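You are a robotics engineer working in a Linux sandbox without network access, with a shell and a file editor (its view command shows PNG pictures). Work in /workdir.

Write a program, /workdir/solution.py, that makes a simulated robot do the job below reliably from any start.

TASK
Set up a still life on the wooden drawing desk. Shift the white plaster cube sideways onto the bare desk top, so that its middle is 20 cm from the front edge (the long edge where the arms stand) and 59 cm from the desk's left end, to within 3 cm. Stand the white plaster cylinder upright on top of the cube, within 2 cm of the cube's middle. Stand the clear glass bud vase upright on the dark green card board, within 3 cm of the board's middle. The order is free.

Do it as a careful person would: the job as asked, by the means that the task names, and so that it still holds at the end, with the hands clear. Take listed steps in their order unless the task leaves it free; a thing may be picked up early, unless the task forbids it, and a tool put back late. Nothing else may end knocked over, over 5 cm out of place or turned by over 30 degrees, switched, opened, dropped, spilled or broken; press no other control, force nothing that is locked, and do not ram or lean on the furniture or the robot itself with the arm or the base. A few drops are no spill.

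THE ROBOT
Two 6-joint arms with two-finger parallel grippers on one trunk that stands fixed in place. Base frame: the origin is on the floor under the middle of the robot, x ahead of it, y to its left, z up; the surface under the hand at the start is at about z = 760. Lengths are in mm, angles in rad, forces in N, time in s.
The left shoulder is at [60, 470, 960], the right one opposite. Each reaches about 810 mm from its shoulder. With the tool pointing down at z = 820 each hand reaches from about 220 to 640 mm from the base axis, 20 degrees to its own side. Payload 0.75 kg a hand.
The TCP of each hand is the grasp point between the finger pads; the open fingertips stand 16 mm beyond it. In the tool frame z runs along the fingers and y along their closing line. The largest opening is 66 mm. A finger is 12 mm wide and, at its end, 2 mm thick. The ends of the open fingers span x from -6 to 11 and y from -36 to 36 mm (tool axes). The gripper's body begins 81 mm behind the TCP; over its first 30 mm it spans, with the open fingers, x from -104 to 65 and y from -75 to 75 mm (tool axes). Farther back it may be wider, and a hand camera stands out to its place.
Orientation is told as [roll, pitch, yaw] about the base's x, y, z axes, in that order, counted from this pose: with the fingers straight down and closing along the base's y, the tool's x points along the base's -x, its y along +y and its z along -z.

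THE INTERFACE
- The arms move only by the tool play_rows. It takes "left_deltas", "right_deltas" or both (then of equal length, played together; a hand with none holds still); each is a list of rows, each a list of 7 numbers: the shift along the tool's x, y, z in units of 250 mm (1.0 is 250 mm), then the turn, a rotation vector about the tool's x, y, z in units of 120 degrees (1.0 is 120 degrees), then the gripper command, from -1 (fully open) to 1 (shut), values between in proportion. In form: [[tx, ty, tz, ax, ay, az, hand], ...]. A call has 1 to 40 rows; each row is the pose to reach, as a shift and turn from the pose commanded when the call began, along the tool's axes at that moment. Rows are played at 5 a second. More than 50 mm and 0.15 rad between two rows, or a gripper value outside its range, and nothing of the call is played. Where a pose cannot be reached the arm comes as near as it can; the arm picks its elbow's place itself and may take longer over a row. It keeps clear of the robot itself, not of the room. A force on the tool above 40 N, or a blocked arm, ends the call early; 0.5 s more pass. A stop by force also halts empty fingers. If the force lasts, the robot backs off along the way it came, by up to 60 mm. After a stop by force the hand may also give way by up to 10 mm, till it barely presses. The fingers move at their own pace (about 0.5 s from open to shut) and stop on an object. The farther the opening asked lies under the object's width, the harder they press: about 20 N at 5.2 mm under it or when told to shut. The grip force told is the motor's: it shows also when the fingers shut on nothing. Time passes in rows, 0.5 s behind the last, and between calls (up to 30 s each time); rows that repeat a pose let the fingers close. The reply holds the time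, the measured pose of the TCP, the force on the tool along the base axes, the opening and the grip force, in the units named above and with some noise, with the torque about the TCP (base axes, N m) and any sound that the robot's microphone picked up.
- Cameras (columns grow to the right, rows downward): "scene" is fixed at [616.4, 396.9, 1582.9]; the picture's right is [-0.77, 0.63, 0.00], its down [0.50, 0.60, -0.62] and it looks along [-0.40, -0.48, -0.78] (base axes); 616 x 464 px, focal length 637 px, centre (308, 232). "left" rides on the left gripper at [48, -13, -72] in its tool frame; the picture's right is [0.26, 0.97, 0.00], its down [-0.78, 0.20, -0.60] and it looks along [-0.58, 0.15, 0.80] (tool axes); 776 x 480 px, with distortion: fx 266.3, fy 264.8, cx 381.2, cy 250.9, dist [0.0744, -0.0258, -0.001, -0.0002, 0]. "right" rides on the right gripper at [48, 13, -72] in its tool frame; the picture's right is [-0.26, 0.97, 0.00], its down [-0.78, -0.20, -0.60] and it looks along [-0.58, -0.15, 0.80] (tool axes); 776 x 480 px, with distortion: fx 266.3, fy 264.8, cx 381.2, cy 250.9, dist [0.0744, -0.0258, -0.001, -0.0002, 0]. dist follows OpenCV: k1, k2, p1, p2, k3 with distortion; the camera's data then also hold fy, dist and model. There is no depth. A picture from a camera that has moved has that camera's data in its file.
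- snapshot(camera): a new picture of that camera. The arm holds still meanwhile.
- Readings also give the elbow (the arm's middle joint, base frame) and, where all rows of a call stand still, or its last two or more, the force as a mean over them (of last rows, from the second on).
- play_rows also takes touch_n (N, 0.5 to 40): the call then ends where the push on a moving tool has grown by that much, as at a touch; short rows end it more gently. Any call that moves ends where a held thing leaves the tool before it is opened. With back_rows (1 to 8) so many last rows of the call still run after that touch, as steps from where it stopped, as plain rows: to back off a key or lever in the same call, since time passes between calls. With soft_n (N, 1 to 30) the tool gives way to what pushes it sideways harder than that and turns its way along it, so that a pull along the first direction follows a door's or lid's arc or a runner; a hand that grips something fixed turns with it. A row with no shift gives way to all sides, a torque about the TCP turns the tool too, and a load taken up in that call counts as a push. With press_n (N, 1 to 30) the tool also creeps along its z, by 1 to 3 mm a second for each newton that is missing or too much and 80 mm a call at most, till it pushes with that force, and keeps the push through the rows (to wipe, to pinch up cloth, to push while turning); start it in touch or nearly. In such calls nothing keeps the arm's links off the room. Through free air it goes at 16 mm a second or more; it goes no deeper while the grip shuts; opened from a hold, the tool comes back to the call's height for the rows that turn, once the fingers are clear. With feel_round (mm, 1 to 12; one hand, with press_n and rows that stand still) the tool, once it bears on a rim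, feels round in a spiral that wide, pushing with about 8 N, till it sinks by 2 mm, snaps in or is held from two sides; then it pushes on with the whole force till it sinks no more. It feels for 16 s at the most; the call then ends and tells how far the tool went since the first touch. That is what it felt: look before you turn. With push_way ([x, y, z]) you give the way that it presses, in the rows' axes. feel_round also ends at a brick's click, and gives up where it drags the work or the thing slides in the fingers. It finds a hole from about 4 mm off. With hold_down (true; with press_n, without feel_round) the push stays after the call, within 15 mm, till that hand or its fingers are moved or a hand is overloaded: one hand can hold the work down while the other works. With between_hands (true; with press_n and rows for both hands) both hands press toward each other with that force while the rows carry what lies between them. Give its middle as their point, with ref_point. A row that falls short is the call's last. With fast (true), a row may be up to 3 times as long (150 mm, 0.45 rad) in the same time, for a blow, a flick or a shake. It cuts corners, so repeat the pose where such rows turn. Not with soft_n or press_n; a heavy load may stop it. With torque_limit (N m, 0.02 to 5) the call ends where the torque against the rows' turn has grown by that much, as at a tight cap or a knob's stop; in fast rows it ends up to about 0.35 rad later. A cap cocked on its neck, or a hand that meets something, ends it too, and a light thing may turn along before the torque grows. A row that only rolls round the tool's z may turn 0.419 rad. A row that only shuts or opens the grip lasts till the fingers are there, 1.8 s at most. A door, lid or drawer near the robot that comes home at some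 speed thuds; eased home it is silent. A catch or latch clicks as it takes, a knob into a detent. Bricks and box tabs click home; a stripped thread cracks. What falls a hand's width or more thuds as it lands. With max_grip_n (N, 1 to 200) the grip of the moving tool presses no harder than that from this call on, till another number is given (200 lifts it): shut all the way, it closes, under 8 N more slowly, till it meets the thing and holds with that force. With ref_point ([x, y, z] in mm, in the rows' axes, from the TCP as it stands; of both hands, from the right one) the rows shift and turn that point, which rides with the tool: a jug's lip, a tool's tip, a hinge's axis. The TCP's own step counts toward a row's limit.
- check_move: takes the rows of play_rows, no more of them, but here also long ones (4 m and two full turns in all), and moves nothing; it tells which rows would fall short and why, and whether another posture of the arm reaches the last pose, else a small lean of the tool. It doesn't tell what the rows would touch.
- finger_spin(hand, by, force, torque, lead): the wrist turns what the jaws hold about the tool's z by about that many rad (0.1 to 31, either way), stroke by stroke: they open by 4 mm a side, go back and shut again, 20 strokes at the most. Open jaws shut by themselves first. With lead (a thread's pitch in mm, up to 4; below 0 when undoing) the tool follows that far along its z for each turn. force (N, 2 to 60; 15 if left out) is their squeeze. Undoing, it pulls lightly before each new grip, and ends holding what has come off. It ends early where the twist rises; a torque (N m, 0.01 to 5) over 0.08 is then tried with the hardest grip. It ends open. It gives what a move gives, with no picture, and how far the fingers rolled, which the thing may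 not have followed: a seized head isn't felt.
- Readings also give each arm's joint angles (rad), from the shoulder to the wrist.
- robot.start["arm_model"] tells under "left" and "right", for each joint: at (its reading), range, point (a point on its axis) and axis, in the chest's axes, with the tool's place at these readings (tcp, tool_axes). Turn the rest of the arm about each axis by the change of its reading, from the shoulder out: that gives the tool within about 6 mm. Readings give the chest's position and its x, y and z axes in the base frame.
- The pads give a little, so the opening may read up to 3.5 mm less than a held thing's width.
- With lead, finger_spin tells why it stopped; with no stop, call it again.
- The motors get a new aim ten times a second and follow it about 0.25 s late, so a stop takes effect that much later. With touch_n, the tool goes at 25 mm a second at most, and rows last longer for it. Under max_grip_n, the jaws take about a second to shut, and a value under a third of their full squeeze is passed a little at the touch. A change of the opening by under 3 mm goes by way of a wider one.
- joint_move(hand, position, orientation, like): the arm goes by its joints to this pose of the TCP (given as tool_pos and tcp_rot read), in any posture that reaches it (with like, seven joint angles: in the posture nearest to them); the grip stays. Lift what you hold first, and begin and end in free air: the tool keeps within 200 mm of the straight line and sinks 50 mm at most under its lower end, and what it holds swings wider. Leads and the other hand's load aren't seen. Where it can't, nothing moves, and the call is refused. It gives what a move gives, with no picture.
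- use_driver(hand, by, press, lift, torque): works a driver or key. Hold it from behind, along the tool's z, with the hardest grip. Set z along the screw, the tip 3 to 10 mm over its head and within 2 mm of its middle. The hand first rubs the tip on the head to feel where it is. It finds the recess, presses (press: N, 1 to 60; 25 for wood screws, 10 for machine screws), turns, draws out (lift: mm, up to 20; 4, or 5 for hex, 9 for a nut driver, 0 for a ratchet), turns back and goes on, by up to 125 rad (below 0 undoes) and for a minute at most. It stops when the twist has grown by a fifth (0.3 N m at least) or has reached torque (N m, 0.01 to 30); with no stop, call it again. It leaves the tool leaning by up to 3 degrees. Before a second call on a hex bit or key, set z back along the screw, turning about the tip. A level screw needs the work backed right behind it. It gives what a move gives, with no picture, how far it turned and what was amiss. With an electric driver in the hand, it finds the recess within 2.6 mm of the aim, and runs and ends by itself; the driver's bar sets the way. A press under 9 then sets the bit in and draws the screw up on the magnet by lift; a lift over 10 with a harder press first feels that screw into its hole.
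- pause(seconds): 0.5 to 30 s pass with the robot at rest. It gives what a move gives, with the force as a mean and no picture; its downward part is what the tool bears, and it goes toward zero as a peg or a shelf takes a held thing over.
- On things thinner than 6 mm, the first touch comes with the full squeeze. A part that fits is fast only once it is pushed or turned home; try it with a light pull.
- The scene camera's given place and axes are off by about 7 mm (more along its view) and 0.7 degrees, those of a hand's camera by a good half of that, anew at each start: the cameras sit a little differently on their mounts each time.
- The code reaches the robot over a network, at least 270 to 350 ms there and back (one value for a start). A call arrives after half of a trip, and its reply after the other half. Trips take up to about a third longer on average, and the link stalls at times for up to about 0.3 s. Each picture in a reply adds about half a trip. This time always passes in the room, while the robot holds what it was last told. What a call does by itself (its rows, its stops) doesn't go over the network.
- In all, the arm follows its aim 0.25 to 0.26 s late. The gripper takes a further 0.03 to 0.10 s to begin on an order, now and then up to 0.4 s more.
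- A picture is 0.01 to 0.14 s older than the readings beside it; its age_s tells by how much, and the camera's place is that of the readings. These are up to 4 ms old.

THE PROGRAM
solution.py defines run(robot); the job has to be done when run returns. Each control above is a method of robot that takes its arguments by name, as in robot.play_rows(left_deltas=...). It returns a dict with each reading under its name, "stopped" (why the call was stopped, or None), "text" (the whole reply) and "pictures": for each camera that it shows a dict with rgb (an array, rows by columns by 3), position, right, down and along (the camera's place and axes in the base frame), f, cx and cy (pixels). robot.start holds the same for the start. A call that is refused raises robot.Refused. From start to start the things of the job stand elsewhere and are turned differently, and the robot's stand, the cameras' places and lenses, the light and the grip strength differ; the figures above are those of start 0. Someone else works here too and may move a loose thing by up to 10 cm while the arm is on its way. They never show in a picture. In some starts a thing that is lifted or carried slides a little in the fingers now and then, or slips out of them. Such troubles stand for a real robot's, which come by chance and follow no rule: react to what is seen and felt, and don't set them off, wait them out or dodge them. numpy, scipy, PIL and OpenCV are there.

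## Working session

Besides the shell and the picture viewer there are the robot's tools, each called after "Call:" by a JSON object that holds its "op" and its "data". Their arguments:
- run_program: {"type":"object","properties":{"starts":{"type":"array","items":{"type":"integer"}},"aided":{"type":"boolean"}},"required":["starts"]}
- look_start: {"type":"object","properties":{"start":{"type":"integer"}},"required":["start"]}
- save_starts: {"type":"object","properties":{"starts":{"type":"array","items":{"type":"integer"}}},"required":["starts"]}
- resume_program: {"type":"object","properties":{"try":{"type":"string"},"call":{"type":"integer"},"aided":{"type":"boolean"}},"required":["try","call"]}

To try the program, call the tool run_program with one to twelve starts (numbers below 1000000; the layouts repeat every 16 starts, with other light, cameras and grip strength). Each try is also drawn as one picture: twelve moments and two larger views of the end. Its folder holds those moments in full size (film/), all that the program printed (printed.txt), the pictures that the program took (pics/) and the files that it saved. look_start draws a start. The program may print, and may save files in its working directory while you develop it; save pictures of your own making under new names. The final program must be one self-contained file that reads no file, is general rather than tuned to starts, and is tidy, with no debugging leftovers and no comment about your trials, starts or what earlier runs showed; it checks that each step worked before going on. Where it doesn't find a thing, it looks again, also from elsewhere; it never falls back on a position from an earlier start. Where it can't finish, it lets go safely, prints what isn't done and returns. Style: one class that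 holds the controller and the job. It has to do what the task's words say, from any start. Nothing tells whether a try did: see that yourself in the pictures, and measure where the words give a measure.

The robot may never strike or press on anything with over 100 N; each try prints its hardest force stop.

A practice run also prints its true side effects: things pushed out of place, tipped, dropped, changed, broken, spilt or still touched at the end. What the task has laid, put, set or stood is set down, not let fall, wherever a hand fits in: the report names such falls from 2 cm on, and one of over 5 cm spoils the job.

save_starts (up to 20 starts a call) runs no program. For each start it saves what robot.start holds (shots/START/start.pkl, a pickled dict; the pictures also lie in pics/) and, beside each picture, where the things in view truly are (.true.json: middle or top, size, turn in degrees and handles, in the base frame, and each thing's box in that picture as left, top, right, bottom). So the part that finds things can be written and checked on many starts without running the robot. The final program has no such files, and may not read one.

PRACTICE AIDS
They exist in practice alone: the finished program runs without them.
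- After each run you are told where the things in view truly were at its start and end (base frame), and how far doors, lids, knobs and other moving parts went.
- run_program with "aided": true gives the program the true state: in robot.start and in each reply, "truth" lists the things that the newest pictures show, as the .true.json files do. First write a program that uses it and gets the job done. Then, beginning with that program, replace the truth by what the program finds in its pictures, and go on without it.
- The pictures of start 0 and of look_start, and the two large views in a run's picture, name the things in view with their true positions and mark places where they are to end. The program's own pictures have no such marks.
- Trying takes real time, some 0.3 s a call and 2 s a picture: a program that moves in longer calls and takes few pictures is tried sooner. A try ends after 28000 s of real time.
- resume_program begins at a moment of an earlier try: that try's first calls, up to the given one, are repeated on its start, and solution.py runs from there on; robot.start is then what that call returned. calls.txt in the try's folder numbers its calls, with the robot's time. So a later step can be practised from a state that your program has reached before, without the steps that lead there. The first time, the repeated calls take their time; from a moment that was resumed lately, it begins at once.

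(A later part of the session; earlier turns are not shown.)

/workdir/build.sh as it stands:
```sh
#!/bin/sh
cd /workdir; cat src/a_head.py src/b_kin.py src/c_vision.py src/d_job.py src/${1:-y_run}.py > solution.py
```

```bash
cd /workdir && grep -E "PLAN|LETGO|grip|vase (conf|DISC) (lying)? ?ok|TEXT" runs/013_start10/dev.txt | cut -c1-200 | tail -42; echo; grep -E "PLAN|LETGO|grip|vase " runs/013_start14/dev.txt | cut -c1-200 | tail -60 | head -40
```

```text
237 grip left -1.0 65.9 0.1 [389.48 140.87 825.2    0.4    0.35]
242     24 vase conf  ok s0.87 v0.96 [492.03 188.49   0.  ] [490.8  188.05   0.  ]
242 PLAN right cube [513.18  10.25 797.35   1.2    0.61] [464.21  23.21 797.35   1.2    0.61] mid [458.7   16.73 834.35   1.2    0.61] cost 1.30
271 grip right 1.0 59.9 27.6 [515.61  10.5  797.48   1.19   0.62]
276 TEXT ['stopped in row 5 (right hand): the held thing left the tool; the commanded pose is now the measured one']
276 LETGO
278 grip right -1.0 66.1 0.0 [513.3   11.78 842.81   1.19   0.62]
281     27 vase conf  ok s0.97 v1.00 [491.91 187.53   0.  ] [491.1  188.38   0.  ]
281     29 vase conf  ok s0.96 v0.90 [489.9 187.9   0. ] [490.29 188.24   0.  ]
281 PLAN right cube [511.68  11.5  797.34   1.21   0.61] [465.91  23.15 797.34   1.21   0.61] mid [458.8   17.32 834.34   1.21   0.61] cost 1.41
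304 grip right 1.0 59.3 28.0 [511.56  11.6  796.23   1.21   0.61]
310     32 vase conf  ok s0.95 v1.00 [490.71 188.63   0.  ] [490.51 188.36   0.  ]
310     33 vase conf  ok s0.96 v0.90 [490.05 188.02   0.  ] [490.21 188.17   0.  ]
332 grip right -1.0 66.1 0.1 [465.82  21.82 791.52   1.2    0.61]
337 PLAN left cylinder [389.56 140.57 825.38   0.     0.52] [468.18  24.28 885.38  -0.6    0.52] mid [368.87 112.43 862.38  -0.3    0.52] cost 1.07
375 grip left 1.0 52.8 27.9 [389.97 140.42 824.57   0.     0.52]
384     38 vase conf  ok s0.86 v0.90 [489.22 187.44   0.  ] [489.5  187.55   0.  ]
402 grip left -1.0 65.9 0.0 [468.23  23.86 894.05  -0.6    0.54]
407     39 vase conf  ok s0.87 v0.88 [490.41 188.7    0.  ] [489.58 187.92   0.  ]
407 PLAN left vase [489.58 187.92 875.02  -0.2    0.35] [335.47  13.07 875.02  -0.2    0.35] mid [412.53 130.5  912.02  -0.2    0.35] cost 0.99
416     40 vase conf  ok s0.86 v1.00 [490.41 186.76   0.  ] [490.19 187.31   0.  ]
420     41 vase conf  ok s0.95 v1.00 [489.78 188.67   0.  ] [489.9  187.74   0.  ]
430 grip left 1.0 17.1 27.5 [493.44 186.89 877.81  -0.2    0.36]
442 grip left -1.0 66.0 0.1 [349.11 212.46 865.47  -0.69  -0.54]
442 LETGO
444 grip left -1.0 66.0 0.0 [348.91 212.66 865.17  -0.69  -0.54]
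476     46 vase DISC  ok s0.89 v0.98 [302.4  249.16   0.  ] [302.4  249.16   0.  ]
476 PLAN left vase [302.4  249.16 875.09  -0.4    0.35] [334.9   -8.75 875.09  -0.4    0.35] mid [378.65 150.2  912.09  -0.4    0.35] cost 1.76
486     47 vase conf  ok s0.84 v1.00 [302.74 250.6    0.  ] [302.65 249.86   0.  ]
490     48 vase conf  ok s0.79 v1.00 [302.99 250.67   0.  ] [302.75 250.18   0.  ]
506 grip left 1.0 17.1 28.0 [303.97 250.3  875.89  -0.39   0.35]
533 grip left -1.0 66.0 0.2 [335.77 -11.16 874.46  -0.4    0.36]
538     49 vase conf  ok s0.85 v1.00 [333.02 -10.51   0.  ] [333.03 -10.51   0.  ]
538 PLAN right vase [333.03 -10.51 875.17   1.     0.35] [ 472.35 -114.79  877.17    1.      0.35] mid [432.69 -92.65 914.17   1.     0.35] cost 0.71
547     50 vase conf  ok s0.91 v1.00 [333.78 -10.34   0.  ] [333.62 -10.35   0.  ]
551     51 vase conf  ok s0.96 v1.00 [334.19  -9.69   0.  ] [334.03  -9.92   0.  ]
561 grip right 1.0 17.1 28.5 [336.37  -8.59 874.92   1.     0.35]
589 grip right -1.0 65.9 0.1 [ 473.93 -114.3   866.56    1.      0.34]
594     54 vase conf  ok s0.99 v1.00 [ 472.44 -117.25    0.  ] [ 472.44 -117.25    0.  ]
600     55 vase conf  ok s0.91 v1.00 [ 471.8  -118.08    0.  ] [ 472.13 -117.52    0.  ]
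600     56 vase conf  ok s0.76 v0.88 [ 474.74 -119.07    0.  ] [ 472.46 -117.32    0.  ]
600     57 vase conf  ok s0.85 v1.00 [ 473.9  -116.93    0.  ] [ 472.83 -117.6     0.  ]

544     58 vase DISC  NO s0.40 v1.00 [665.03 226.08   0.  ] 
544     58 vase DISC lying NO s0.61 v1.00 [703.94  20.15   0.86] 
553     59 vase DISC  NO s0.44 v1.00 [378.37 398.05   0.  ] 
553     59 vase DISC lying NO s0.51 v1.00 [673.45  -9.11   2.68] 
563     60 vase DISC  NO s0.47 v1.00 [267.16 152.54   0.  ] 
563     60 vase DISC lying NO s0.55 v0.94 [367.34 311.86   1.58] 
574     61 vase DISC  NO s0.40 v1.00 [ 558.55 -387.38    0.  ] 
574     61 vase DISC lying NO s0.48 v0.90 [ 529.03 -393.97    5.28] 
588     62 vase DISC  NO s0.66 v1.00 [ 693.38 -174.16    0.  ] 
588     62 vase DISC lying NO s0.55 v0.66 [ 199.51 -334.25    0.01] 
597     63 vase DISC  NO s0.32 v0.94 [684.44  23.92   0.  ] 
597     63 vase DISC lying NO s0.34 v0.72 [561.36 400.82   4.79] 
606     64 vase DISC  NO s0.39 v1.00 [539.31 207.71   0.  ] 
606     64 vase DISC lying NO s0.39 v0.99 [675.44 -45.24   2.62] 
618     65 vase DISC  NO s0.39 v1.00 [ 578.05 -272.38    0.  ] 
618     65 vase DISC lying NO s0.50 v1.00 [679.2   -8.66   2.6 ] 
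618     66 vase DISC  NO s0.39 v1.00 [ 578.31 -273.45    0.  ] 
618     67 vase DISC  NO s0.40 v1.00 [ 666.79 -105.96    0.  ] 
618     68 vase DISC  NO s0.38 v1.00 [ 601.27 -266.83    0.  ] 
618     66 vase DISC lying NO s0.50 v1.00 [680.11  -4.12   2.66] 
618     67 vase DISC lying NO s0.42 v1.00 [664.34 -58.59   2.54] 
618     68 vase DISC lying NO s0.42 v1.00 [262.68 119.34   5.58] 
644     69 vase DISC  NO s0.47 v1.00 [645.74 146.55   0.  ] 
644     69 vase DISC lying NO s0.61 v1.00 [702.47  20.95   0.85] 
652     70 vase DISC  NO s0.41 v1.00 [378.28 398.19   0.  ] 
652     70 vase DISC lying NO s0.56 v1.00 [671.34  -9.26   2.66] 
662     71 vase DISC  NO s0.44 v1.00 [686.79 123.62   0.  ] 
662     71 vase DISC lying NO s0.50 v0.93 [368.04 311.79   1.59] 
672     72 vase DISC  NO s0.39 v0.93 [ 518.04 -336.5     0.  ] 
672     72 vase DISC lying NO s0.42 v0.89 [ 523.52 -392.95    5.23] 
685     73 vase DISC  NO s0.45 v1.00 [704.59 -27.82   0.  ] 
685     73 vase DISC lying NO s0.31 v0.85 [ 548.07 -284.98    1.32] 
694     74 vase DISC  NO s0.30 v1.00 [681.5   29.64   0.  ] 
694     74 vase DISC lying NO s0.37 v0.74 [582.61 431.75   4.89] 
703     75 vase DISC  NO s0.34 v1.00 [544.67 206.64   0.  ] 
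703     75 vase DISC lying NO s0.37 v0.99 [675.13 -44.47   2.61] 
715     76 vase DISC  NO s0.36 v1.00 [ 577.6  -272.69    0.  ] 
715     76 vase DISC lying NO s0.32 v0.94 [ 534.31 -220.19    0.97] 
715     77 vase DISC  NO s0.38 v1.00 [ 577.18 -272.      0.  ] 
715     78 vase DISC  NO s0.39 v1.00 [ 671.15 -108.1     0.  ] 
```

View /workdir/runs/013_start14/film.png

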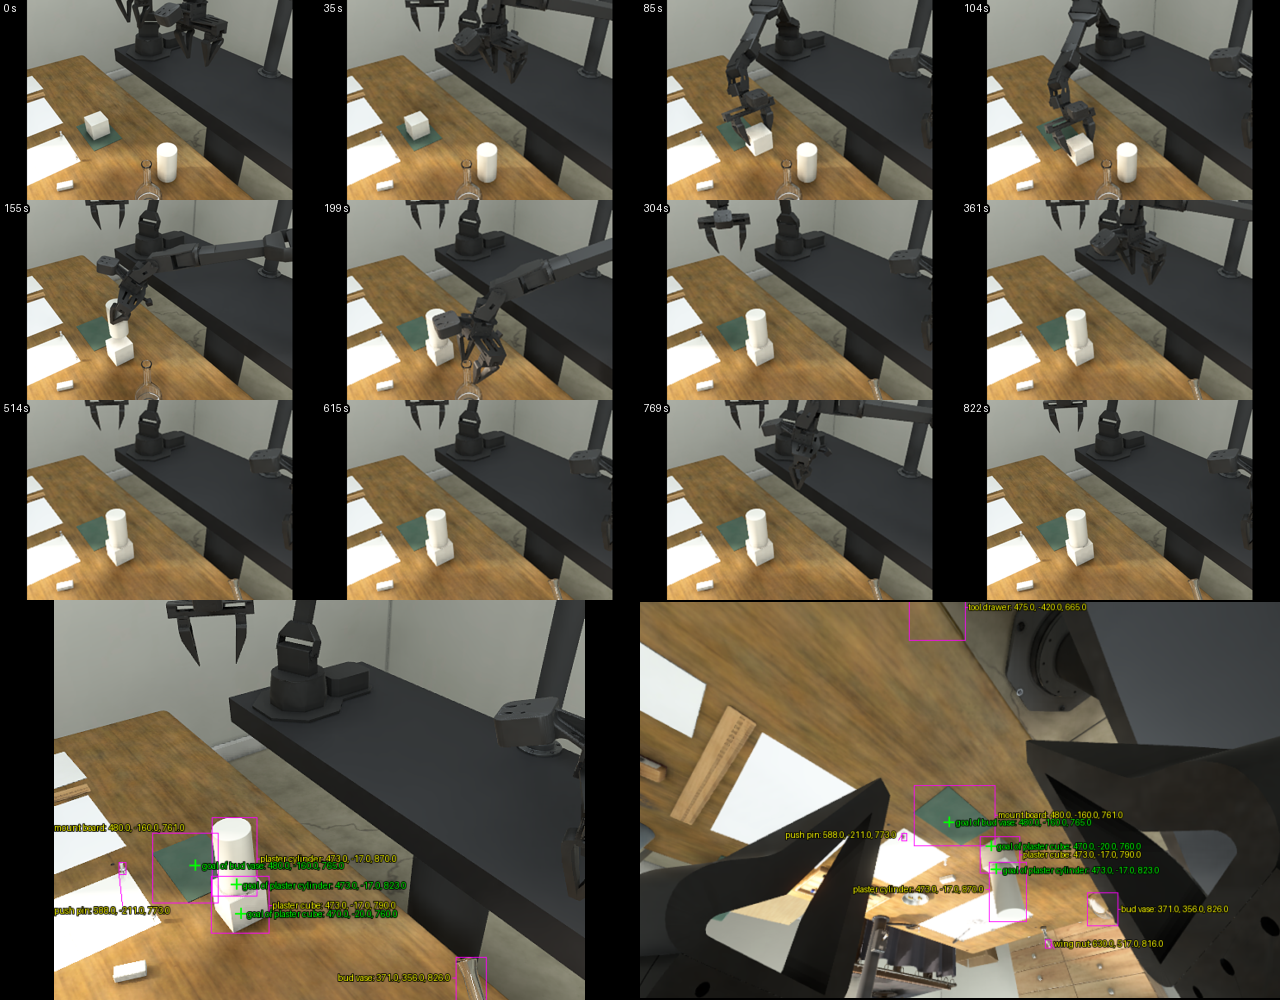

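```bash
cd /workdir && ./build.sh z_dev && python3 -c "import ast;ast.parse(open('solution.py').read())" && df -h /workdir | tail -1 && du -sh runs
```

```text
/dev/vda        252G  4.5G   77G   6% /
3.1G	runs
```

Call:
{"op": "run_program", "data": {"starts": [16,17,18,19,20,21,22,23,24,25,26,27]}}

```text
start 16: the program ran to its end; ended at 291 s after 131 calls; force stops 0; side effects: none; picture: runs/014_start16/film.png
truly, at the start (base frame, mm): plaster cube middle [480.0, -160.0, 792.0], turned -90.0 degrees; desk front strip top [405.0, -115.0, 760.0], turned -90.0 degrees; plaster cylinder middle [350.0, 184.0, 810.0], turned -174.0 degrees; bud vase middle [478.0, 113.0, 835.0], turned 112.0 degrees; mount board middle [480.0, -160.0, 761.0], turned -90.0 degrees; push pin middle [588.0, -211.0, 773.0], turned -90.0 degrees; push pin middle [588.0, -79.0, 773.0], turned -90.0 degrees
truly, at the end (base frame, mm): plaster cube middle [473.0, -17.0, 790.0], turned -91.0 degrees; desk front strip top [405.0, -115.0, 760.0], turned -90.0 degrees; plaster cylinder middle [474.0, -19.0, 870.0], turned -140.0 degrees; bud vase middle [478.0, -160.0, 837.0], turned 112.0 degrees; mount board middle [480.0, -160.0, 761.0], turned -90.0 degrees; tool drawer middle [475.0, -420.0, 665.0], slid to 0.0 (shut 0.0, open 300.0); push pin middle [588.0, -211.0, 773.0], turned -90.0 degrees; block magnet middle [613.0, 386.0, 763.0], turned -66.0 degrees; wing nut middle [630.0, 517.0, 816.0], turned -90.0 degrees; washer middle [630.0, 517.0, 804.0], turned -90.0 degrees; washer middle [630.0, 517.0, 802.0], turned -90.0 degrees; hex lock nut middle [630.0, 517.0, 797.0], turned -90.0 degrees; pen drawer middle [476.0, 190.0, 665.0], slid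 to 0.0 (shut 0.0, open 300.0)
truly, parts that move: pen drawer slides from 0 (shut) to 300 (open) mm: 0 at the start, 0 to 0 on the way, 0 at the end; tool drawer slides from 0 (shut) to 300 (open) mm: 0 at the start, 0 to 0 on the way, 0 at the end
The still life is set up.

start 17: the program ran to its end; ended at 333 s after 153 calls; force stops 0; side effects: none; picture: runs/014_start17/film.png
truly, at the start (base frame, mm): plaster cube middle [480.0, -160.0, 792.0], turned -90.0 degrees; desk front strip top [405.0, -115.0, 760.0], turned -90.0 degrees; plaster cylinder middle [384.0, 106.0, 810.0], turned 166.0 degrees; bud vase middle [525.0, 202.0, 835.0], turned -16.0 degrees; mount board middle [480.0, -160.0, 761.0], turned -90.0 degrees; push pin middle [605.0, 153.0, 773.0], turned -90.0 degrees; pen drawer middle [476.0, 190.0, 665.0], slid to 0.0 (shut 0.0, open 300.0); push pin middle [588.0, -79.0, 773.0], turned -90.0 degrees; eraser middle [650.0, -5.0, 766.0], turned -20.0 degrees; push pin middle [588.0, -211.0, 773.0], turned -90.0 degrees
truly, at the end (base frame, mm): plaster cube middle [473.0, -21.0, 790.0], turned -91.0 degrees; desk front strip top [405.0, -115.0, 760.0], turned -90.0 degrees; plaster cylinder middle [474.0, -21.0, 870.0], turned -173.0 degrees; bud vase middle [481.0, -164.0, 837.0], turned -14.0 degrees; mount board middle [480.0, -160.0, 761.0], turned -90.0 degrees; block magnet middle [613.0, 386.0, 763.0], turned -66.0 degrees; tool drawer middle [475.0, -420.0, 665.0], slid to 0.0 (shut 0.0, open 300.0); wing nut middle [630.0, 517.0, 816.0], turned -90.0 degrees; push pin middle [588.0, -211.0, 773.0], turned -90.0 degrees; washer middle [630.0, 517.0, 804.0], turned -90.0 degrees; washer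 middle [630.0, 517.0, 802.0], turned -90.0 degrees; hex lock nut middle [630.0, 517.0, 797.0], turned -90.0 degrees; pen drawer middle [476.0, 190.0, 665.0], slid to 0.0 (shut 0.0, open 300.0); push pin middle [605.0, 153.0, 773.0], turned -90.0 degrees
truly, parts that move: pen drawer slides from 0 (shut) to 300 (open) mm: 0 at the start, 0 to 0 on the way, 0 at the end; tool drawer slides from 0 (shut) to 300 (open) mm: 0 at the start, 0 to 0 on the way, 0 at the end
Trouble: a thing is not where it was.
Trouble: the right arm was stopped: stopped in row 10 (right hand): the held thing left the tool; the commanded pose is now the measured one.
The still life is set up.

start 18: the program ran to its end; ended at 293 s after 129 calls; force stops 0; side effects: none; picture: runs/014_start18/film.png
truly, at the start (base frame, mm): plaster cube middle [430.0, -110.0, 792.0], turned -90.0 degrees; desk front strip top [355.0, -65.0, 760.0], turned -90.0 degrees; plaster cylinder middle [329.0, 142.0, 810.0], turned -12.0 degrees; bud vase middle [543.0, 133.0, 835.0], turned 112.0 degrees; mount board middle [430.0, -110.0, 761.0], turned -90.0 degrees; push pin middle [555.0, 203.0, 773.0], turned -90.0 degrees; push pin middle [538.0, -29.0, 773.0], turned -90.0 degrees; eraser middle [600.0, 45.0, 766.0], turned -20.0 degrees; push pin middle [538.0, -161.0, 773.0], turned -90.0 degrees
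truly, at the end (base frame, mm): plaster cube middle [423.0, 31.0, 790.0], turned -92.0 degrees; desk front strip top [355.0, -65.0, 760.0], turned -90.0 degrees; plaster cylinder middle [424.0, 29.0, 870.0], turned -13.0 degrees; bud vase middle [427.0, -112.0, 837.0], turned 113.0 degrees; mount board middle [430.0, -110.0, 761.0], turned -90.0 degrees; block magnet middle [563.0, 436.0, 763.0], turned -66.0 degrees; push pin middle [555.0, 203.0, 773.0], turned -90.0 degrees; wing nut middle [580.0, 567.0, 816.0], turned -90.0 degrees; washer middle [580.0, 567.0, 804.0], turned -90.0 degrees; washer middle [580.0, 567.0, 802.0], turned -90.0 degrees; push pin middle [538.0, -161.0, 773.0], turned -90.0 degrees; hex lock nut middle [580.0, 567.0, 797.0], turned -90.0 degrees; mount board middle [550.0, -585.0, 761.0], turned -87.0 degrees; spare sheet middle [660.0, -335.0, 760.0], its own corners [[509.0, -234.0, 760.0], [514.0, -444.0, 760.0], [811.0, -436.0, 760.0], [806.0, -226.0, 760.0]], 100% lying open
truly, parts that move: desk lamp switch turns from -22 (shut) to 22 (open) degrees: -22 at the start, -22 to -22 on the way, -22 at the end; tool drawer slides from 0 (shut) to 300 (open) mm: 0 at the start, 0 to 0 on the way, 0 at the end; pen drawer slides from 0 (shut) to 300 (open) mm: 0 at the start, 0 to 0 on the way, 0 at the end
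The still life is set up.

start 19: the program ran to its end; ended at 313 s after 131 calls; force stops 0; side effects: none; picture: runs/014_start19/film.png
truly, at the start (base frame, mm): plaster cube middle [430.0, -110.0, 792.0], turned -90.0 degrees; desk front strip top [355.0, -65.0, 760.0], turned -90.0 degrees; plaster cylinder middle [403.0, 168.0, 810.0], turned 144.0 degrees; bud vase middle [508.0, 98.0, 835.0], turned -99.0 degrees; mount board middle [430.0, -110.0, 761.0], turned -90.0 degrees; push pin middle [538.0, -161.0, 773.0], turned -90.0 degrees; push pin middle [555.0, 204.0, 773.0], turned -90.0 degrees; push pin middle [538.0, -29.0, 773.0], turned -90.0 degrees; pen drawer middle [425.0, 240.0, 665.0], slid to 0.0 (shut 0.0, open 300.0); eraser middle [600.0, 45.0, 766.0], turned -20.0 degrees; pencil study sheet middle [635.0, -95.0, 760.0], its own corners [[530.0, -21.0, 760.0], [530.0, -169.0, 760.0], [740.0, -169.0, 760.0], [740.0, -21.0, 760.0]], 100% lying open; spare sheet middle [660.0, -335.0, 760.0], its own corners [[509.0, -234.0, 760.0], [514.0, -444.0, 760.0], [811.0, -436.0, 760.0], [806.0, -226.0, 760.0]], 100% lying open; push pin middle [732.0, -161.0, 773.0], turned -90.0 degrees
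truly, at the end (base frame, mm): plaster cube middle [422.0, 35.0, 790.0], turned -91.0 degrees; desk front strip top [355.0, -65.0, 760.0], turned -90.0 degrees; plaster cylinder middle [424.0, 33.0, 870.0], turned 144.0 degrees; bud vase middle [429.0, -110.0, 837.0], turned -78.0 degrees; mount board middle [430.0, -110.0, 761.0], turned -90.0 degrees; block magnet middle [563.0, 436.0, 763.0], turned -66.0 degrees; push pin middle [555.0, 204.0, 773.0], turned -90.0 degrees; pen drawer middle [425.0, 240.0, 665.0], slid to 0.0 (shut 0.0, open 300.0); wing nut middle [580.0, 567.0, 816.0], turned -90.0 degrees; push pin middle [538.0, -161.0, 773.0], turned -90.0 degrees; washer middle [580.0, 567.0, 804.0], turned -90.0 degrees; washer middle [580.0, 567.0, 802.0], turned -90.0 degrees; hex lock nut middle [580.0, 567.0, 797.0], turned -90.0 degrees; mount board middle [550.0, -585.0, 761.0], turned -87.0 degrees
truly, parts that move: pen drawer slides from 0 (shut) to 300 (open) mm: 0 at the start, 0 to 0 on the way, 0 at the end
The still life is set up.

start 20: the program ran to its end; ended at 299 s after 131 calls; force stops 0; side effects: none; picture: runs/014_start20/film.png
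truly, at the start (base frame, mm): plaster cube middle [430.0, -110.0, 792.0], turned -90.0 degrees; desk front strip top [355.0, -65.0, 760.0], turned -90.0 degrees; plaster cylinder middle [377.0, 176.0, 810.0], turned -148.0 degrees; bud vase middle [525.0, 134.0, 835.0], turned -14.0 degrees; mount board middle [430.0, -110.0, 761.0], turned -90.0 degrees; push pin middle [555.0, 203.0, 773.0], turned -90.0 degrees; push pin middle [538.0, -29.0, 773.0], turned -90.0 degrees; eraser middle [600.0, 45.0, 766.0], turned -20.0 degrees; push pin middle [538.0, -161.0, 773.0], turned -90.0 degrees; push pin middle [731.0, 57.0, 769.0], turned 160.0 degrees; pencil study sheet middle [635.0, -95.0, 760.0], its own corners [[530.0, -21.0, 760.0], [530.0, -169.0, 760.0], [740.0, -169.0, 760.0], [740.0, -21.0, 760.0]], 100% lying open
truly, at the end (base frame, mm): plaster cube middle [422.0, 30.0, 790.0], turned -90.0 degrees; desk front strip top [355.0, -65.0, 760.0], turned -90.0 degrees; plaster cylinder middle [423.0, 28.0, 870.0], turned -148.0 degrees; bud vase middle [429.0, -109.0, 837.0], turned 6.0 degrees; mount board middle [430.0, -110.0, 761.0], turned -90.0 degrees; block magnet middle [563.0, 436.0, 763.0], turned -66.0 degrees; push pin middle [555.0, 203.0, 773.0], turned -90.0 degrees; wing nut middle [580.0, 567.0, 816.0], turned -90.0 degrees; push pin middle [538.0, -161.0, 773.0], turned -90.0 degrees; washer middle [580.0, 567.0, 804.0], turned -90.0 degrees; washer middle [580.0, 567.0, 802.0], turned -90.0 degrees; hex lock nut middle [580.0, 567.0, 797.0], turned -90.0 degrees; mount board middle [550.0, -585.0, 761.0], turned -87.0 degrees
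The still life is set up.

start 21: the program ran to its end; ended at 305 s after 131 calls; force stops 0; side effects: none; picture: runs/014_start21/film.png
truly, at the start (base frame, mm): plaster cube middle [480.0, -160.0, 792.0], turned -90.0 degrees; desk front strip top [405.0, -115.0, 760.0], turned -90.0 degrees; plaster cylinder middle [382.0, 65.0, 810.0], turned 55.0 degrees; bud vase middle [462.0, 161.0, 835.0], turned -104.0 degrees; mount board middle [480.0, -160.0, 761.0], turned -90.0 degrees; push pin middle [605.0, 153.0, 773.0], turned -90.0 degrees; push pin middle [588.0, -79.0, 773.0], turned -90.0 degrees; pen drawer middle [476.0, 190.0, 665.0], slid to 0.0 (shut 0.0, open 300.0); eraser middle [650.0, -5.0, 766.0], turned -20.0 degrees; push pin middle [588.0, -211.0, 773.0], turned -90.0 degrees
truly, at the end (base frame, mm): plaster cube middle [473.0, -16.0, 790.0], turned -91.0 degrees; desk front strip top [405.0, -115.0, 760.0], turned -90.0 degrees; plaster cylinder middle [475.0, -15.0, 870.0], turned 55.0 degrees; bud vase middle [479.0, -160.0, 837.0], turned -106.0 degrees; mount board middle [480.0, -160.0, 761.0], turned -90.0 degrees; block magnet middle [613.0, 386.0, 763.0], turned -66.0 degrees; tool drawer middle [475.0, -420.0, 665.0], slid to 0.0 (shut 0.0, open 300.0); push pin middle [588.0, -211.0, 773.0], turned -90.0 degrees; wing nut middle [630.0, 517.0, 816.0], turned -90.0 degrees; washer middle [630.0, 517.0, 804.0], turned -90.0 degrees; washer middle [630.0, 517.0, 802.0], turned -90.0 degrees; hex lock nut middle [630.0, 517.0, 797.0], turned -90.0 degrees; pen drawer middle [476.0, 190.0, 665.0], slid to 0.0 (shut 0.0, open 300.0)
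truly, parts that move: pen drawer slides from 0 (shut) to 300 (open) mm: 0 at the start, 0 to 0 on the way, 0 at the end; tool drawer slides from 0 (shut) to 300 (open) mm: 0 at the start, 0 to 0 on the way, 0 at the end
The still life is set up.

start 22: the program ran to its end; ended at 361 s after 165 calls; force stops 0; side effects: none; picture: runs/014_start22/film.png
truly, at the start (base frame, mm): plaster cube middle [430.0, -110.0, 792.0], turned -90.0 degrees; desk front strip top [355.0, -65.0, 760.0], turned -90.0 degrees; plaster cylinder middle [328.0, 174.0, 810.0], turned -163.0 degrees; bud vase middle [462.0, 178.0, 835.0], turned 131.0 degrees; mount board middle [430.0, -110.0, 761.0], turned -90.0 degrees; push pin middle [538.0, -161.0, 773.0], turned -90.0 degrees; push pin middle [538.0, -29.0, 773.0], turned -90.0 degrees; push pin middle [555.0, 203.0, 773.0], turned -90.0 degrees; pencil study sheet middle [635.0, -95.0, 760.0], its own corners [[530.0, -21.0, 760.0], [530.0, -169.0, 760.0], [740.0, -169.0, 760.0], [740.0, -21.0, 760.0]], 100% lying open; eraser middle [600.0, 45.0, 766.0], turned -20.0 degrees
truly, at the end (base frame, mm): plaster cube middle [422.0, 31.0, 790.0], turned -91.0 degrees; desk front strip top [355.0, -65.0, 760.0], turned -90.0 degrees; plaster cylinder middle [426.0, 28.0, 870.0], turned -144.0 degrees; bud vase middle [431.0, -109.0, 837.0], turned 133.0 degrees; mount board middle [430.0, -110.0, 761.0], turned -90.0 degrees; block magnet middle [563.0, 436.0, 763.0], turned -66.0 degrees; push pin middle [538.0, -161.0, 773.0], turned -90.0 degrees; push pin middle [555.0, 203.0, 773.0], turned -90.0 degrees; wing nut middle [580.0, 567.0, 816.0], turned -90.0 degrees; washer middle [580.0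, 567.0, 804.0], turned -90.0 degrees; washer middle [580.0, 567.0, 802.0], turned -90.0 degrees; hex lock nut middle [580.0, 567.0, 797.0], turned -90.0 degrees; mount board middle [550.0, -585.0, 761.0], turned -87.0 degrees
Trouble: the right arm was stopped: stopped in row 11 (right hand): the held thing left the tool; the commanded pose is now the measured one.
Trouble: the left arm was stopped: stopped in row 13 (left hand): the held thing left the tool; the commanded pose is now the measured one.
The still life is set up.

start 23: the program ran to its end; ended at 238 s after 106 calls; force stops 0; side effects: none; picture: runs/014_start23/film.png
truly, at the start (base frame, mm): plaster cube middle [430.0, -160.0, 792.0], turned -90.0 degrees; desk front strip top [355.0, -115.0, 760.0], turned -90.0 degrees; plaster cylinder middle [268.0, 172.0, 810.0], turned -67.0 degrees; bud vase middle [382.0, 75.0, 835.0], turned 175.0 degrees; mount board middle [430.0, -160.0, 761.0], turned -90.0 degrees; push pin middle [538.0, -211.0, 773.0], turned -90.0 degrees; push pin middle [538.0, -79.0, 773.0], turned -90.0 degrees; push pin middle [555.0, 153.0, 773.0], turned -90.0 degrees; eraser middle [600.0, -5.0, 766.0], turned -20.0 degrees; pencil study sheet middle [635.0, -145.0, 760.0], its own corners [[530.0, -71.0, 760.0], [530.0, -219.0, 760.0], [740.0, -219.0, 760.0], [740.0, -71.0, 760.0]], 100% lying open
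truly, at the end (base frame, mm): plaster cube middle [420.0, -16.0, 790.0], turned -93.0 degrees; desk front strip top [355.0, -115.0, 760.0], turned -90.0 degrees; plaster cylinder middle [422.0, -17.0, 870.0], turned -29.0 degrees; bud vase middle [428.0, -161.0, 837.0], turned 174.0 degrees; mount board middle [430.0, -160.0, 761.0], turned -90.0 degrees; block magnet middle [563.0, 386.0, 763.0], turned -66.0 degrees; push pin middle [538.0, -211.0, 773.0], turned -90.0 degrees; wing nut middle [580.0, 517.0, 816.0], turned -90.0 degrees; washer middle [580.0, 517.0, 804.0], turned -90.0 degrees; washer middle [580.0, 517.0, 802.0], turned -90.0 degrees; hex lock nut middle [580.0, 517.0, 797.0], turned -90.0 degrees; push pin middle [555.0, 153.0, 773.0], turned -90.0 degrees; spare sheet middle [660.0, -385.0, 760.0], its own corners [[509.0, -284.0, 760.0], [514.0, -494.0, 760.0], [811.0, -486.0, 760.0], [806.0, -276.0, 760.0]], 100% lying open
The still life is set up.

start 24: the program ran to its end; ended at 234 s after 106 calls; force stops 0; side effects: none; picture: runs/014_start24/film.png
truly, at the start (base frame, mm): plaster cube middle [430.0, -160.0, 792.0], turned -90.0 degrees; desk front strip top [355.0, -115.0, 760.0], turned -90.0 degrees; plaster cylinder middle [411.0, 111.0, 810.0], turned -96.0 degrees; bud vase middle [513.0, 2.0, 835.0], turned 151.0 degrees; mount board middle [430.0, -160.0, 761.0], turned -90.0 degrees; push pin middle [555.0, 153.0, 773.0], turned -90.0 degrees; push pin middle [538.0, -79.0, 773.0], turned -90.0 degrees; push pin middle [538.0, -211.0, 773.0], turned -90.0 degrees; eraser middle [600.0, -5.0, 766.0], turned -20.0 degrees
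truly, at the end (base frame, mm): plaster cube middle [422.0, -18.0, 790.0], turned -90.0 degrees; desk front strip top [355.0, -115.0, 760.0], turned -90.0 degrees; plaster cylinder middle [423.0, -18.0, 870.0], turned -73.0 degrees; bud vase middle [428.0, -161.0, 837.0], turned 174.0 degrees; mount board middle [430.0, -160.0, 761.0], turned -90.0 degrees; block magnet middle [563.0, 386.0, 763.0], turned -66.0 degrees; push pin middle [538.0, -211.0, 773.0], turned -90.0 degrees; wing nut middle [580.0, 517.0, 816.0], turned -90.0 degrees; washer middle [580.0, 517.0, 804.0], turned -90.0 degrees; washer middle [580.0, 517.0, 802.0], turned -90.0 degrees; hex lock nut middle [580.0, 517.0, 797.0], turned -90.0 degrees; push pin middle [555.0, 153.0, 773.0], turned -90.0 degrees; spare sheet middle [660.0, -385.0, 760.0], its own corners [[509.0, -284.0, 760.0], [514.0, -494.0, 760.0], [811.0, -486.0, 760.0], [806.0, -276.0, 760.0]], 100% lying open; mount board middle [550.0, -635.0, 761.0], turned -87.0 degrees; push pin middle [538.0, -79.0, 773.0], turned -90.0 degrees
The still life is set up.

start 25: the program ran to its end; ended at 301 s after 134 calls; force stops 0; side effects: none; picture: runs/014_start25/film.png
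truly, at the start (base frame, mm): plaster cube middle [480.0, -160.0, 792.0], turned -90.0 degrees; desk front strip top [405.0, -115.0, 760.0], turned -90.0 degrees; plaster cylinder middle [505.0, 174.0, 810.0], turned 96.0 degrees; bud vase middle [454.0, 80.0, 835.0], turned -36.0 degrees; mount board middle [480.0, -160.0, 761.0], turned -90.0 degrees; push pin middle [588.0, -211.0, 773.0], turned -90.0 degrees; push pin middle [588.0, -79.0, 773.0], turned -90.0 degrees; push pin middle [605.0, 154.0, 773.0], turned -90.0 degrees
truly, at the end (base frame, mm): plaster cube middle [471.0, -18.0, 790.0], turned -92.0 degrees; desk front strip top [405.0, -115.0, 760.0], turned -90.0 degrees; plaster cylinder middle [474.0, -20.0, 870.0], turned 107.0 degrees; bud vase middle [479.0, -159.0, 837.0], turned -36.0 degrees; mount board middle [480.0, -160.0, 761.0], turned -90.0 degrees; tool drawer middle [475.0, -420.0, 665.0], slid to 0.0 (shut 0.0, open 300.0); push pin middle [588.0, -211.0, 773.0], turned -90.0 degrees; block magnet middle [613.0, 386.0, 763.0], turned -66.0 degrees; wing nut middle [630.0, 517.0, 816.0], turned -90.0 degrees; washer middle [630.0, 517.0, 804.0], turned -90.0 degrees; washer middle [630.0, 517.0, 802.0], turned -90.0 degrees; hex lock nut middle [630.0, 517.0, 797.0], turned -90.0 degrees; pen drawer middle [475.0, 190.0, 665.0], slid to 0.0 (shut 0.0, open 300.0)
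truly, parts that move: tool drawer slides from 0 (shut) to 300 (open) mm: 0 at the start, 0 to 0 on the way, 0 at the end; pen drawer slides from 0 (shut) to 300 (open) mm: 0 at the start, 0 to 0 on the way, 0 at the end
The still life is set up.

start 26: the program ran to its end; ended at 300 s after 133 calls; force stops 0; side effects: none; picture: runs/014_start26/film.png
truly, at the start (base frame, mm): plaster cube middle [480.0, -110.0, 792.0], turned -90.0 degrees; desk front strip top [405.0, -65.0, 760.0], turned -90.0 degrees; plaster cylinder middle [359.0, 129.0, 810.0], turned 62.0 degrees; bud vase middle [494.0, 193.0, 835.0], turned 145.0 degrees; mount board middle [480.0, -110.0, 761.0], turned -90.0 degrees; push pin middle [588.0, -161.0, 773.0], turned -90.0 degrees; push pin middle [588.0, -29.0, 773.0], turned -90.0 degrees; tool drawer middle [475.0, -370.0, 665.0], slid to 0.0 (shut 0.0, open 300.0); pencil study sheet middle [685.0, -95.0, 760.0], its own corners [[580.0, -21.0, 760.0], [580.0, -169.0, 760.0], [790.0, -169.0, 760.0], [790.0, -21.0, 760.0]], 100% lying open; eraser middle [650.0, 45.0, 766.0], turned -20.0 degrees
truly, at the end (base frame, mm): plaster cube middle [473.0, 29.0, 790.0], turned -101.0 degrees; desk front strip top [405.0, -65.0, 760.0], turned -90.0 degrees; plaster cylinder middle [475.0, 29.0, 870.0], turned 39.0 degrees; bud vase middle [482.0, -109.0, 837.0], turned 145.0 degrees; mount board middle [480.0, -110.0, 761.0], turned -90.0 degrees; tool drawer middle [475.0, -370.0, 665.0], slid to 0.0 (shut 0.0, open 300.0); block magnet middle [613.0, 436.0, 763.0], turned -66.0 degrees; pen drawer middle [476.0, 240.0, 665.0], slid to 0.0 (shut 0.0, open 300.0); push pin middle [605.0, 203.0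, 773.0], turned -90.0 degrees; push pin middle [588.0, -161.0, 773.0], turned -90.0 degrees; wing nut middle [630.0, 567.0, 816.0], turned -90.0 degrees; washer middle [630.0, 567.0, 804.0], turned -90.0 degrees; washer middle [630.0, 567.0, 802.0], turned -90.0 degrees; hex lock nut middle [630.0, 567.0, 797.0], turned -90.0 degrees
truly, parts that move: tool drawer slides from 0 (shut) to 300 (open) mm: 0 at the start, 0 to 0 on the way, 0 at the end; pen drawer slides from 0 (shut) to 300 (open) mm: 0 at the start, 0 to 0 on the way, 0 at the end
The still life is set up.

start 27: the program ran to its end; ended at 299 s after 129 calls; force stops 0; side effects: none; picture: runs/014_start27/film.png
truly, at the start (base frame, mm): plaster cube middle [430.0, -110.0, 792.0], turned -90.0 degrees; desk front strip top [355.0, -65.0, 760.0], turned -90.0 degrees; plaster cylinder middle [312.0, 140.0, 810.0], turned -86.0 degrees; bud vase middle [474.0, 121.0, 835.0], turned -29.0 degrees; mount board middle [430.0, -110.0, 761.0], turned -90.0 degrees; push pin middle [538.0, -161.0, 773.0], turned -90.0 degrees; push pin middle [538.0, -29.0, 773.0], turned -90.0 degrees; push pin middle [555.0, 204.0, 773.0], turned -90.0 degrees; eraser middle [600.0, 45.0, 766.0], turned -20.0 degrees
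truly, at the end (base frame, mm): plaster cube middle [422.0, 34.0, 790.0], turned -90.0 degrees; desk front strip top [355.0, -65.0, 760.0], turned -90.0 degrees; plaster cylinder middle [424.0, 32.0, 870.0], turned -82.0 degrees; bud vase middle [429.0, -111.0, 837.0], turned 48.0 degrees; mount board middle [430.0, -110.0, 761.0], turned -90.0 degrees; block magnet middle [563.0, 436.0, 763.0], turned -66.0 degrees; push pin middle [555.0, 204.0, 773.0], turned -90.0 degrees; wing nut middle [580.0, 567.0, 816.0], turned -90.0 degrees; washer middle [580.0, 567.0, 804.0], turned -90.0 degrees; washer middle [580.0, 567.0, 802.0], turned -90.0 degrees; push pin middle [538.0, -161.0, 773.0], turned -90.0 degrees; hex lock nut middle [580.0, 567.0, 797.0], turned -90.0 degrees; mount board middle [550.0, -585.0, 761.0], turned -87.0 degrees
truly, parts that move: pen drawer slides from 0 (shut) to 300 (open) mm: 0 at the start, 0 to 0 on the way, 0 at the end; tool drawer slides from 0 (shut) to 300 (open) mm: 0 at the start, 0 to 0 on the way, 0 at the end
The still life is set up.
```

```bash
cd /workdir && python3 dev/low.py 014; cat dev/low.py
```

```text
014_start16 | r cub dz-6 | l vas dz1 | r vas dz-9 | l cyl dz-1 maxF 28.0
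014_start17 | r cub dz-0 | l cyl | l vas dz-3 | r vas dz-8 | r cyl SLIP letgo dz39 | r cyl dz1 maxF 25.0
014_start18 | r cub dz-3 | l cyl dz-2 | l vas dz-0 | r vas dz-7 maxF 25.0
014_start19 | r cub dz-1 | l cyl dz-8 | l vas dz-7 | r vas dz-10 maxF 22.0
014_start20 | r cub dz-9 | l cyl dz-8 | l vas dz-11 | r vas dz-0 maxF 26.0
014_start21 | r cub dz-2 | r cyl dz-5 | l vas dz-9 | r vas dz-10 maxF 26.0
014_start22 | r cub SLIP letgo dz40 | r cub dz-2 | l vas dz-7 | r vas dz-7 | l cyl SLIP letgo dz26 | l cyl dz-4 maxF 26.0
014_start23 | r cub dz-9 | r vas dz-11 | l cyl dz-2 maxF 23.0
014_start24 | r cub dz-9 | r vas dz-10 | l cyl dz-2 maxF 28.0
014_start25 | r cub dz-8 | l vas dz-4 | r vas dz-7 | l cyl dz-2 maxF 25.0
014_start26 | r cub dz-7 | l cyl dz-0 | l vas dz-1 | r vas dz-1 maxF 26.0
014_start27 | r cub dz-7 | l cyl dz4 | l vas dz-0 | r vas dz-10 maxF 28.0
import sys,glob,re
import numpy as np
def arr(t): return [np.array(x.split(),float) for x in re.findall(r'\[([-0-9. e]+)\]',t)]
for f in sorted(glob.glob(f'runs/{sys.argv[1]}*/dev.txt')):
    out=[];F=0
    for l in open(f):
        w=l.split()
        if len(w)<2: continue
        m=re.search(r' Fn (\S+)',l)
        if m: F=max(F,float(m[1]))
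        if w[1]=='PLAN': end=arr(l)[1]; out.append(f'| {w[2][0]} {w[3][:3]}')
        elif w[1]=='grip' and w[3]=='-1.0': out.append('dz%.0f'%(arr(l)[0][2]-end[2]))
        elif w[1]=='TEXT' and 'joints allow' not in l: out.append('SLIP' if 'left the tool' in l else 'FORCE' if 'passed its limit' in l else '' if 'stops so far' in l else l[:120])
        elif w[1]=='LETGO': out.append('letgo')
    print(f.split('/')[1],' '.join(out),'maxF',F)
```

```bash
cd /workdir && for s in 17 22; do echo "== $s"; grep -E "PLAN|LETGO|grip |TEXT|DISC (lying)? ?ok" runs/014_start$s/dev.txt | cut -c1-200; done; cp -r src src_v4; ./build.sh; awk 'length > 100 {print FILENAME": "FNR": "length}' solution.py; python3 -m pyflakes solution.py 2>&1 | head; python3 -m pycodestyle --max-line-length=100 solution.py 2>&1 | head
```

```text
== 17
6     3 desk DISC  ok s0.90 v0.59 [268.95 551.78   0.03] [268.95 551.78   0.03]
15     5 cylinder DISC  ok s0.88 v1.00 [394.77 112.43   0.  ] [394.77 112.43   0.  ]
15     5 cube DISC  ok s0.97 v0.86 [ 496.61 -154.81    0.01] [ 496.61 -154.81    0.01]
15     5 board DISC  ok s0.90 v0.73 [ 494.26 -146.43    0.01] [ 494.26 -146.43    0.01]
58     11 vase DISC  ok s0.95 v1.00 [525.62 203.93   0.  ] [525.62 203.93   0.  ]
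58 PLAN right cube [ 477.34 -159.3   801.87    1.56    0.52] [469.13 -19.88 799.87   1.56   0.52] mid [ 473.24 -119.59  838.87    1.56    0.52] cost 0.78
81 grip right 1.0 59.4 28.4 [ 478.52 -158.08  801.6     1.57    0.52]
107 grip right -1.0 65.9 0.1 [470.97 -18.44 799.69   1.56   0.53]
112 PLAN left cylinder [383.44 108.54 828.13  -1.6    0.61] [472.36 -20.28 888.13  -1.     0.61] mid [427.9   74.13 889.9   -1.3    0.61] cost 1.49
135     18 cylinder DISC  ok s0.97 v0.62 [311.94  47.56   0.  ] [311.94  47.56   0.  ]
135 PLAN left vase [523.96 203.55 878.25  -1.     0.52] [340.81 -78.74 878.25  -1.     0.52] mid [462.38 152.41 915.25  -1.     0.52] cost 2.03
158 grip left 1.0 17.0 27.7 [527.22 201.12 879.66  -1.     0.54]
183 grip left -1.0 65.6 0.0 [342.75 -79.17 874.96  -1.     0.52]
188 PLAN right vase [339.41 -78.44 878.05   1.4    0.35] [ 477.27 -157.18  880.05    1.4     0.35] mid [ 438.34 -147.81  917.05    1.4     0.35] cost 0.67
210 grip right 1.0 17.1 27.9 [339.07 -75.42 880.4    1.41   0.35]
236 grip right -1.0 65.9 0.0 [ 477.36 -158.94  871.76    1.41    0.34]
241 PLAN right cylinder [312.13  50.14 827.78   0.6    0.52] [472.39 -18.97 887.78   0.6    0.52] mid [422.26 -14.41 924.78   0.6    0.52] cost 1.60
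260 grip right 1.0 53.0 27.4 [312.84  50.73 827.38   0.59   0.53]
267 TEXT ['stopped in row 10 (right hand): the held thing left the tool; the commanded pose is now the measured one']
267 LETGO
270 grip right -1.0 65.9 0.0 [394.55   2.98 926.98   0.61   0.54]
273     29 cylinder DISC  ok s0.94 v1.00 [343.61  22.76   0.  ] [343.61  22.76   0.  ]
273 PLAN right cylinder [343.61  22.76 827.61   0.6    0.52] [471.8  -19.39 887.61   0.6    0.52] mid [437.71 -28.31 924.61   0.6    0.52] cost 1.13
293 grip right 1.0 52.9 27.7 [344.17  23.93 827.65   0.6    0.53]
320 grip right -1.0 66.1 0.2 [473.14 -18.09 888.89   0.6    0.54]
== 22
5     3 desk DISC  ok s0.92 v0.44 [229.3  617.39  -0.01] [229.3  617.39  -0.01]
15     5 vase DISC  ok s0.97 v1.00 [467.25 171.16   0.  ] [467.25 171.16   0.  ]
27     6 cylinder DISC  ok s0.95 v1.00 [333.4  170.04   0.  ] [333.4  170.04   0.  ]
44     8 cube DISC  ok s1.00 v0.75 [ 433.75 -114.19   -0.01] [ 433.75 -114.19   -0.01]
56     9 board DISC  ok s0.94 v0.83 [ 428.73 -116.45   -0.02] [ 428.73 -116.45   -0.02]
56 PLAN right cube [ 430.56 -115.47  802.93    1.56    0.52] [423.98  23.84 800.93   1.56   0.52] mid [427.27 -75.82 839.93   1.56   0.52] cost 0.73
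79 grip right 1.0 59.8 25.8 [ 435.32 -112.51  802.04    1.57    0.53]
86 TEXT ['stopped in row 11 (right hand): the held thing left the tool; the commanded pose is now the measured one']
86 LETGO
88 grip right -1.0 65.6 0.0 [423.89  19.19 841.04   1.55   0.53]
92     12 cube DISC  ok s0.96 v1.00 [421.13 -40.53  -0.  ] [421.13 -40.53  -0.  ]
92 PLAN right cube [421.13 -40.53 802.81   1.57   0.61] [428.68  28.18 800.81   1.57   0.61] mid [424.91  -6.17 839.81   1.57   0.61] cost 0.62
113 grip right 1.0 59.4 26.2 [422.09 -41.   802.78   1.57   0.61]
139 grip right -1.0 66.0 0.0 [427.53  28.35 798.98   1.57   0.61]
145 PLAN left vase [469.53 174.39 878.92  -1.6    0.35] [298.94  68.22 878.92  -1.6    0.35] mid [474.23 151.31 915.92  -1.6    0.35] cost 1.76
175 grip left 1.0 17.1 25.7 [471.13 171.89 880.22  -1.6    0.35]
200 grip left -1.0 66.0 0.0 [300.66  68.87 872.18  -1.61   0.34]
205 PLAN right vase [298.97  67.61 878.58   1.2    0.44] [ 435.48 -111.92  880.58    1.2     0.44] mid [367.23 -82.16 917.58   1.2    0.44] cost 1.10
230 grip right 1.0 17.2 26.0 [300.8   70.5  879.35   1.19   0.44]
259 grip right -1.0 65.5 0.0 [ 437.05 -114.67  873.4     1.2     0.44]
264 PLAN left cylinder [336.16 170.93 828.48  -1.6    0.44] [429.51  28.49 888.48  -1.4    0.44] mid [352.84 159.71 865.48  -1.5    0.44] cost 0.91
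287 grip left 1.0 53.5 26.1 [338.81 168.02 830.03  -1.61   0.44]
294 TEXT ['stopped in row 13 (left hand): the held thing left the tool; the commanded pose is now the measured one']
294 LETGO
297 grip left -1.0 65.7 0.1 [405.51  72.67 914.81  -1.42   0.42]
300     31 cylinder DISC  ok s0.92 v1.00 [376.8  129.61   0.  ] [376.8  129.61   0.  ]
300 PLAN left cylinder [376.8  129.61 827.94  -1.4    0.44] [429.17  28.74 887.94  -1.4    0.44] mid [402.98 139.17 878.75  -1.4    0.44] cost 0.77
321 grip left 1.0 52.8 25.9 [376.47 129.06 828.7   -1.4    0.43]
347 grip left -1.0 65.9 0.1 [431.16  27.26 884.05  -1.41   0.44]
solution.py: 462: 101
solution.py: 595: 101
solution.py: 664: 103
python3.13: No module named pyflakes
python3.13: No module named pycodestyle
```

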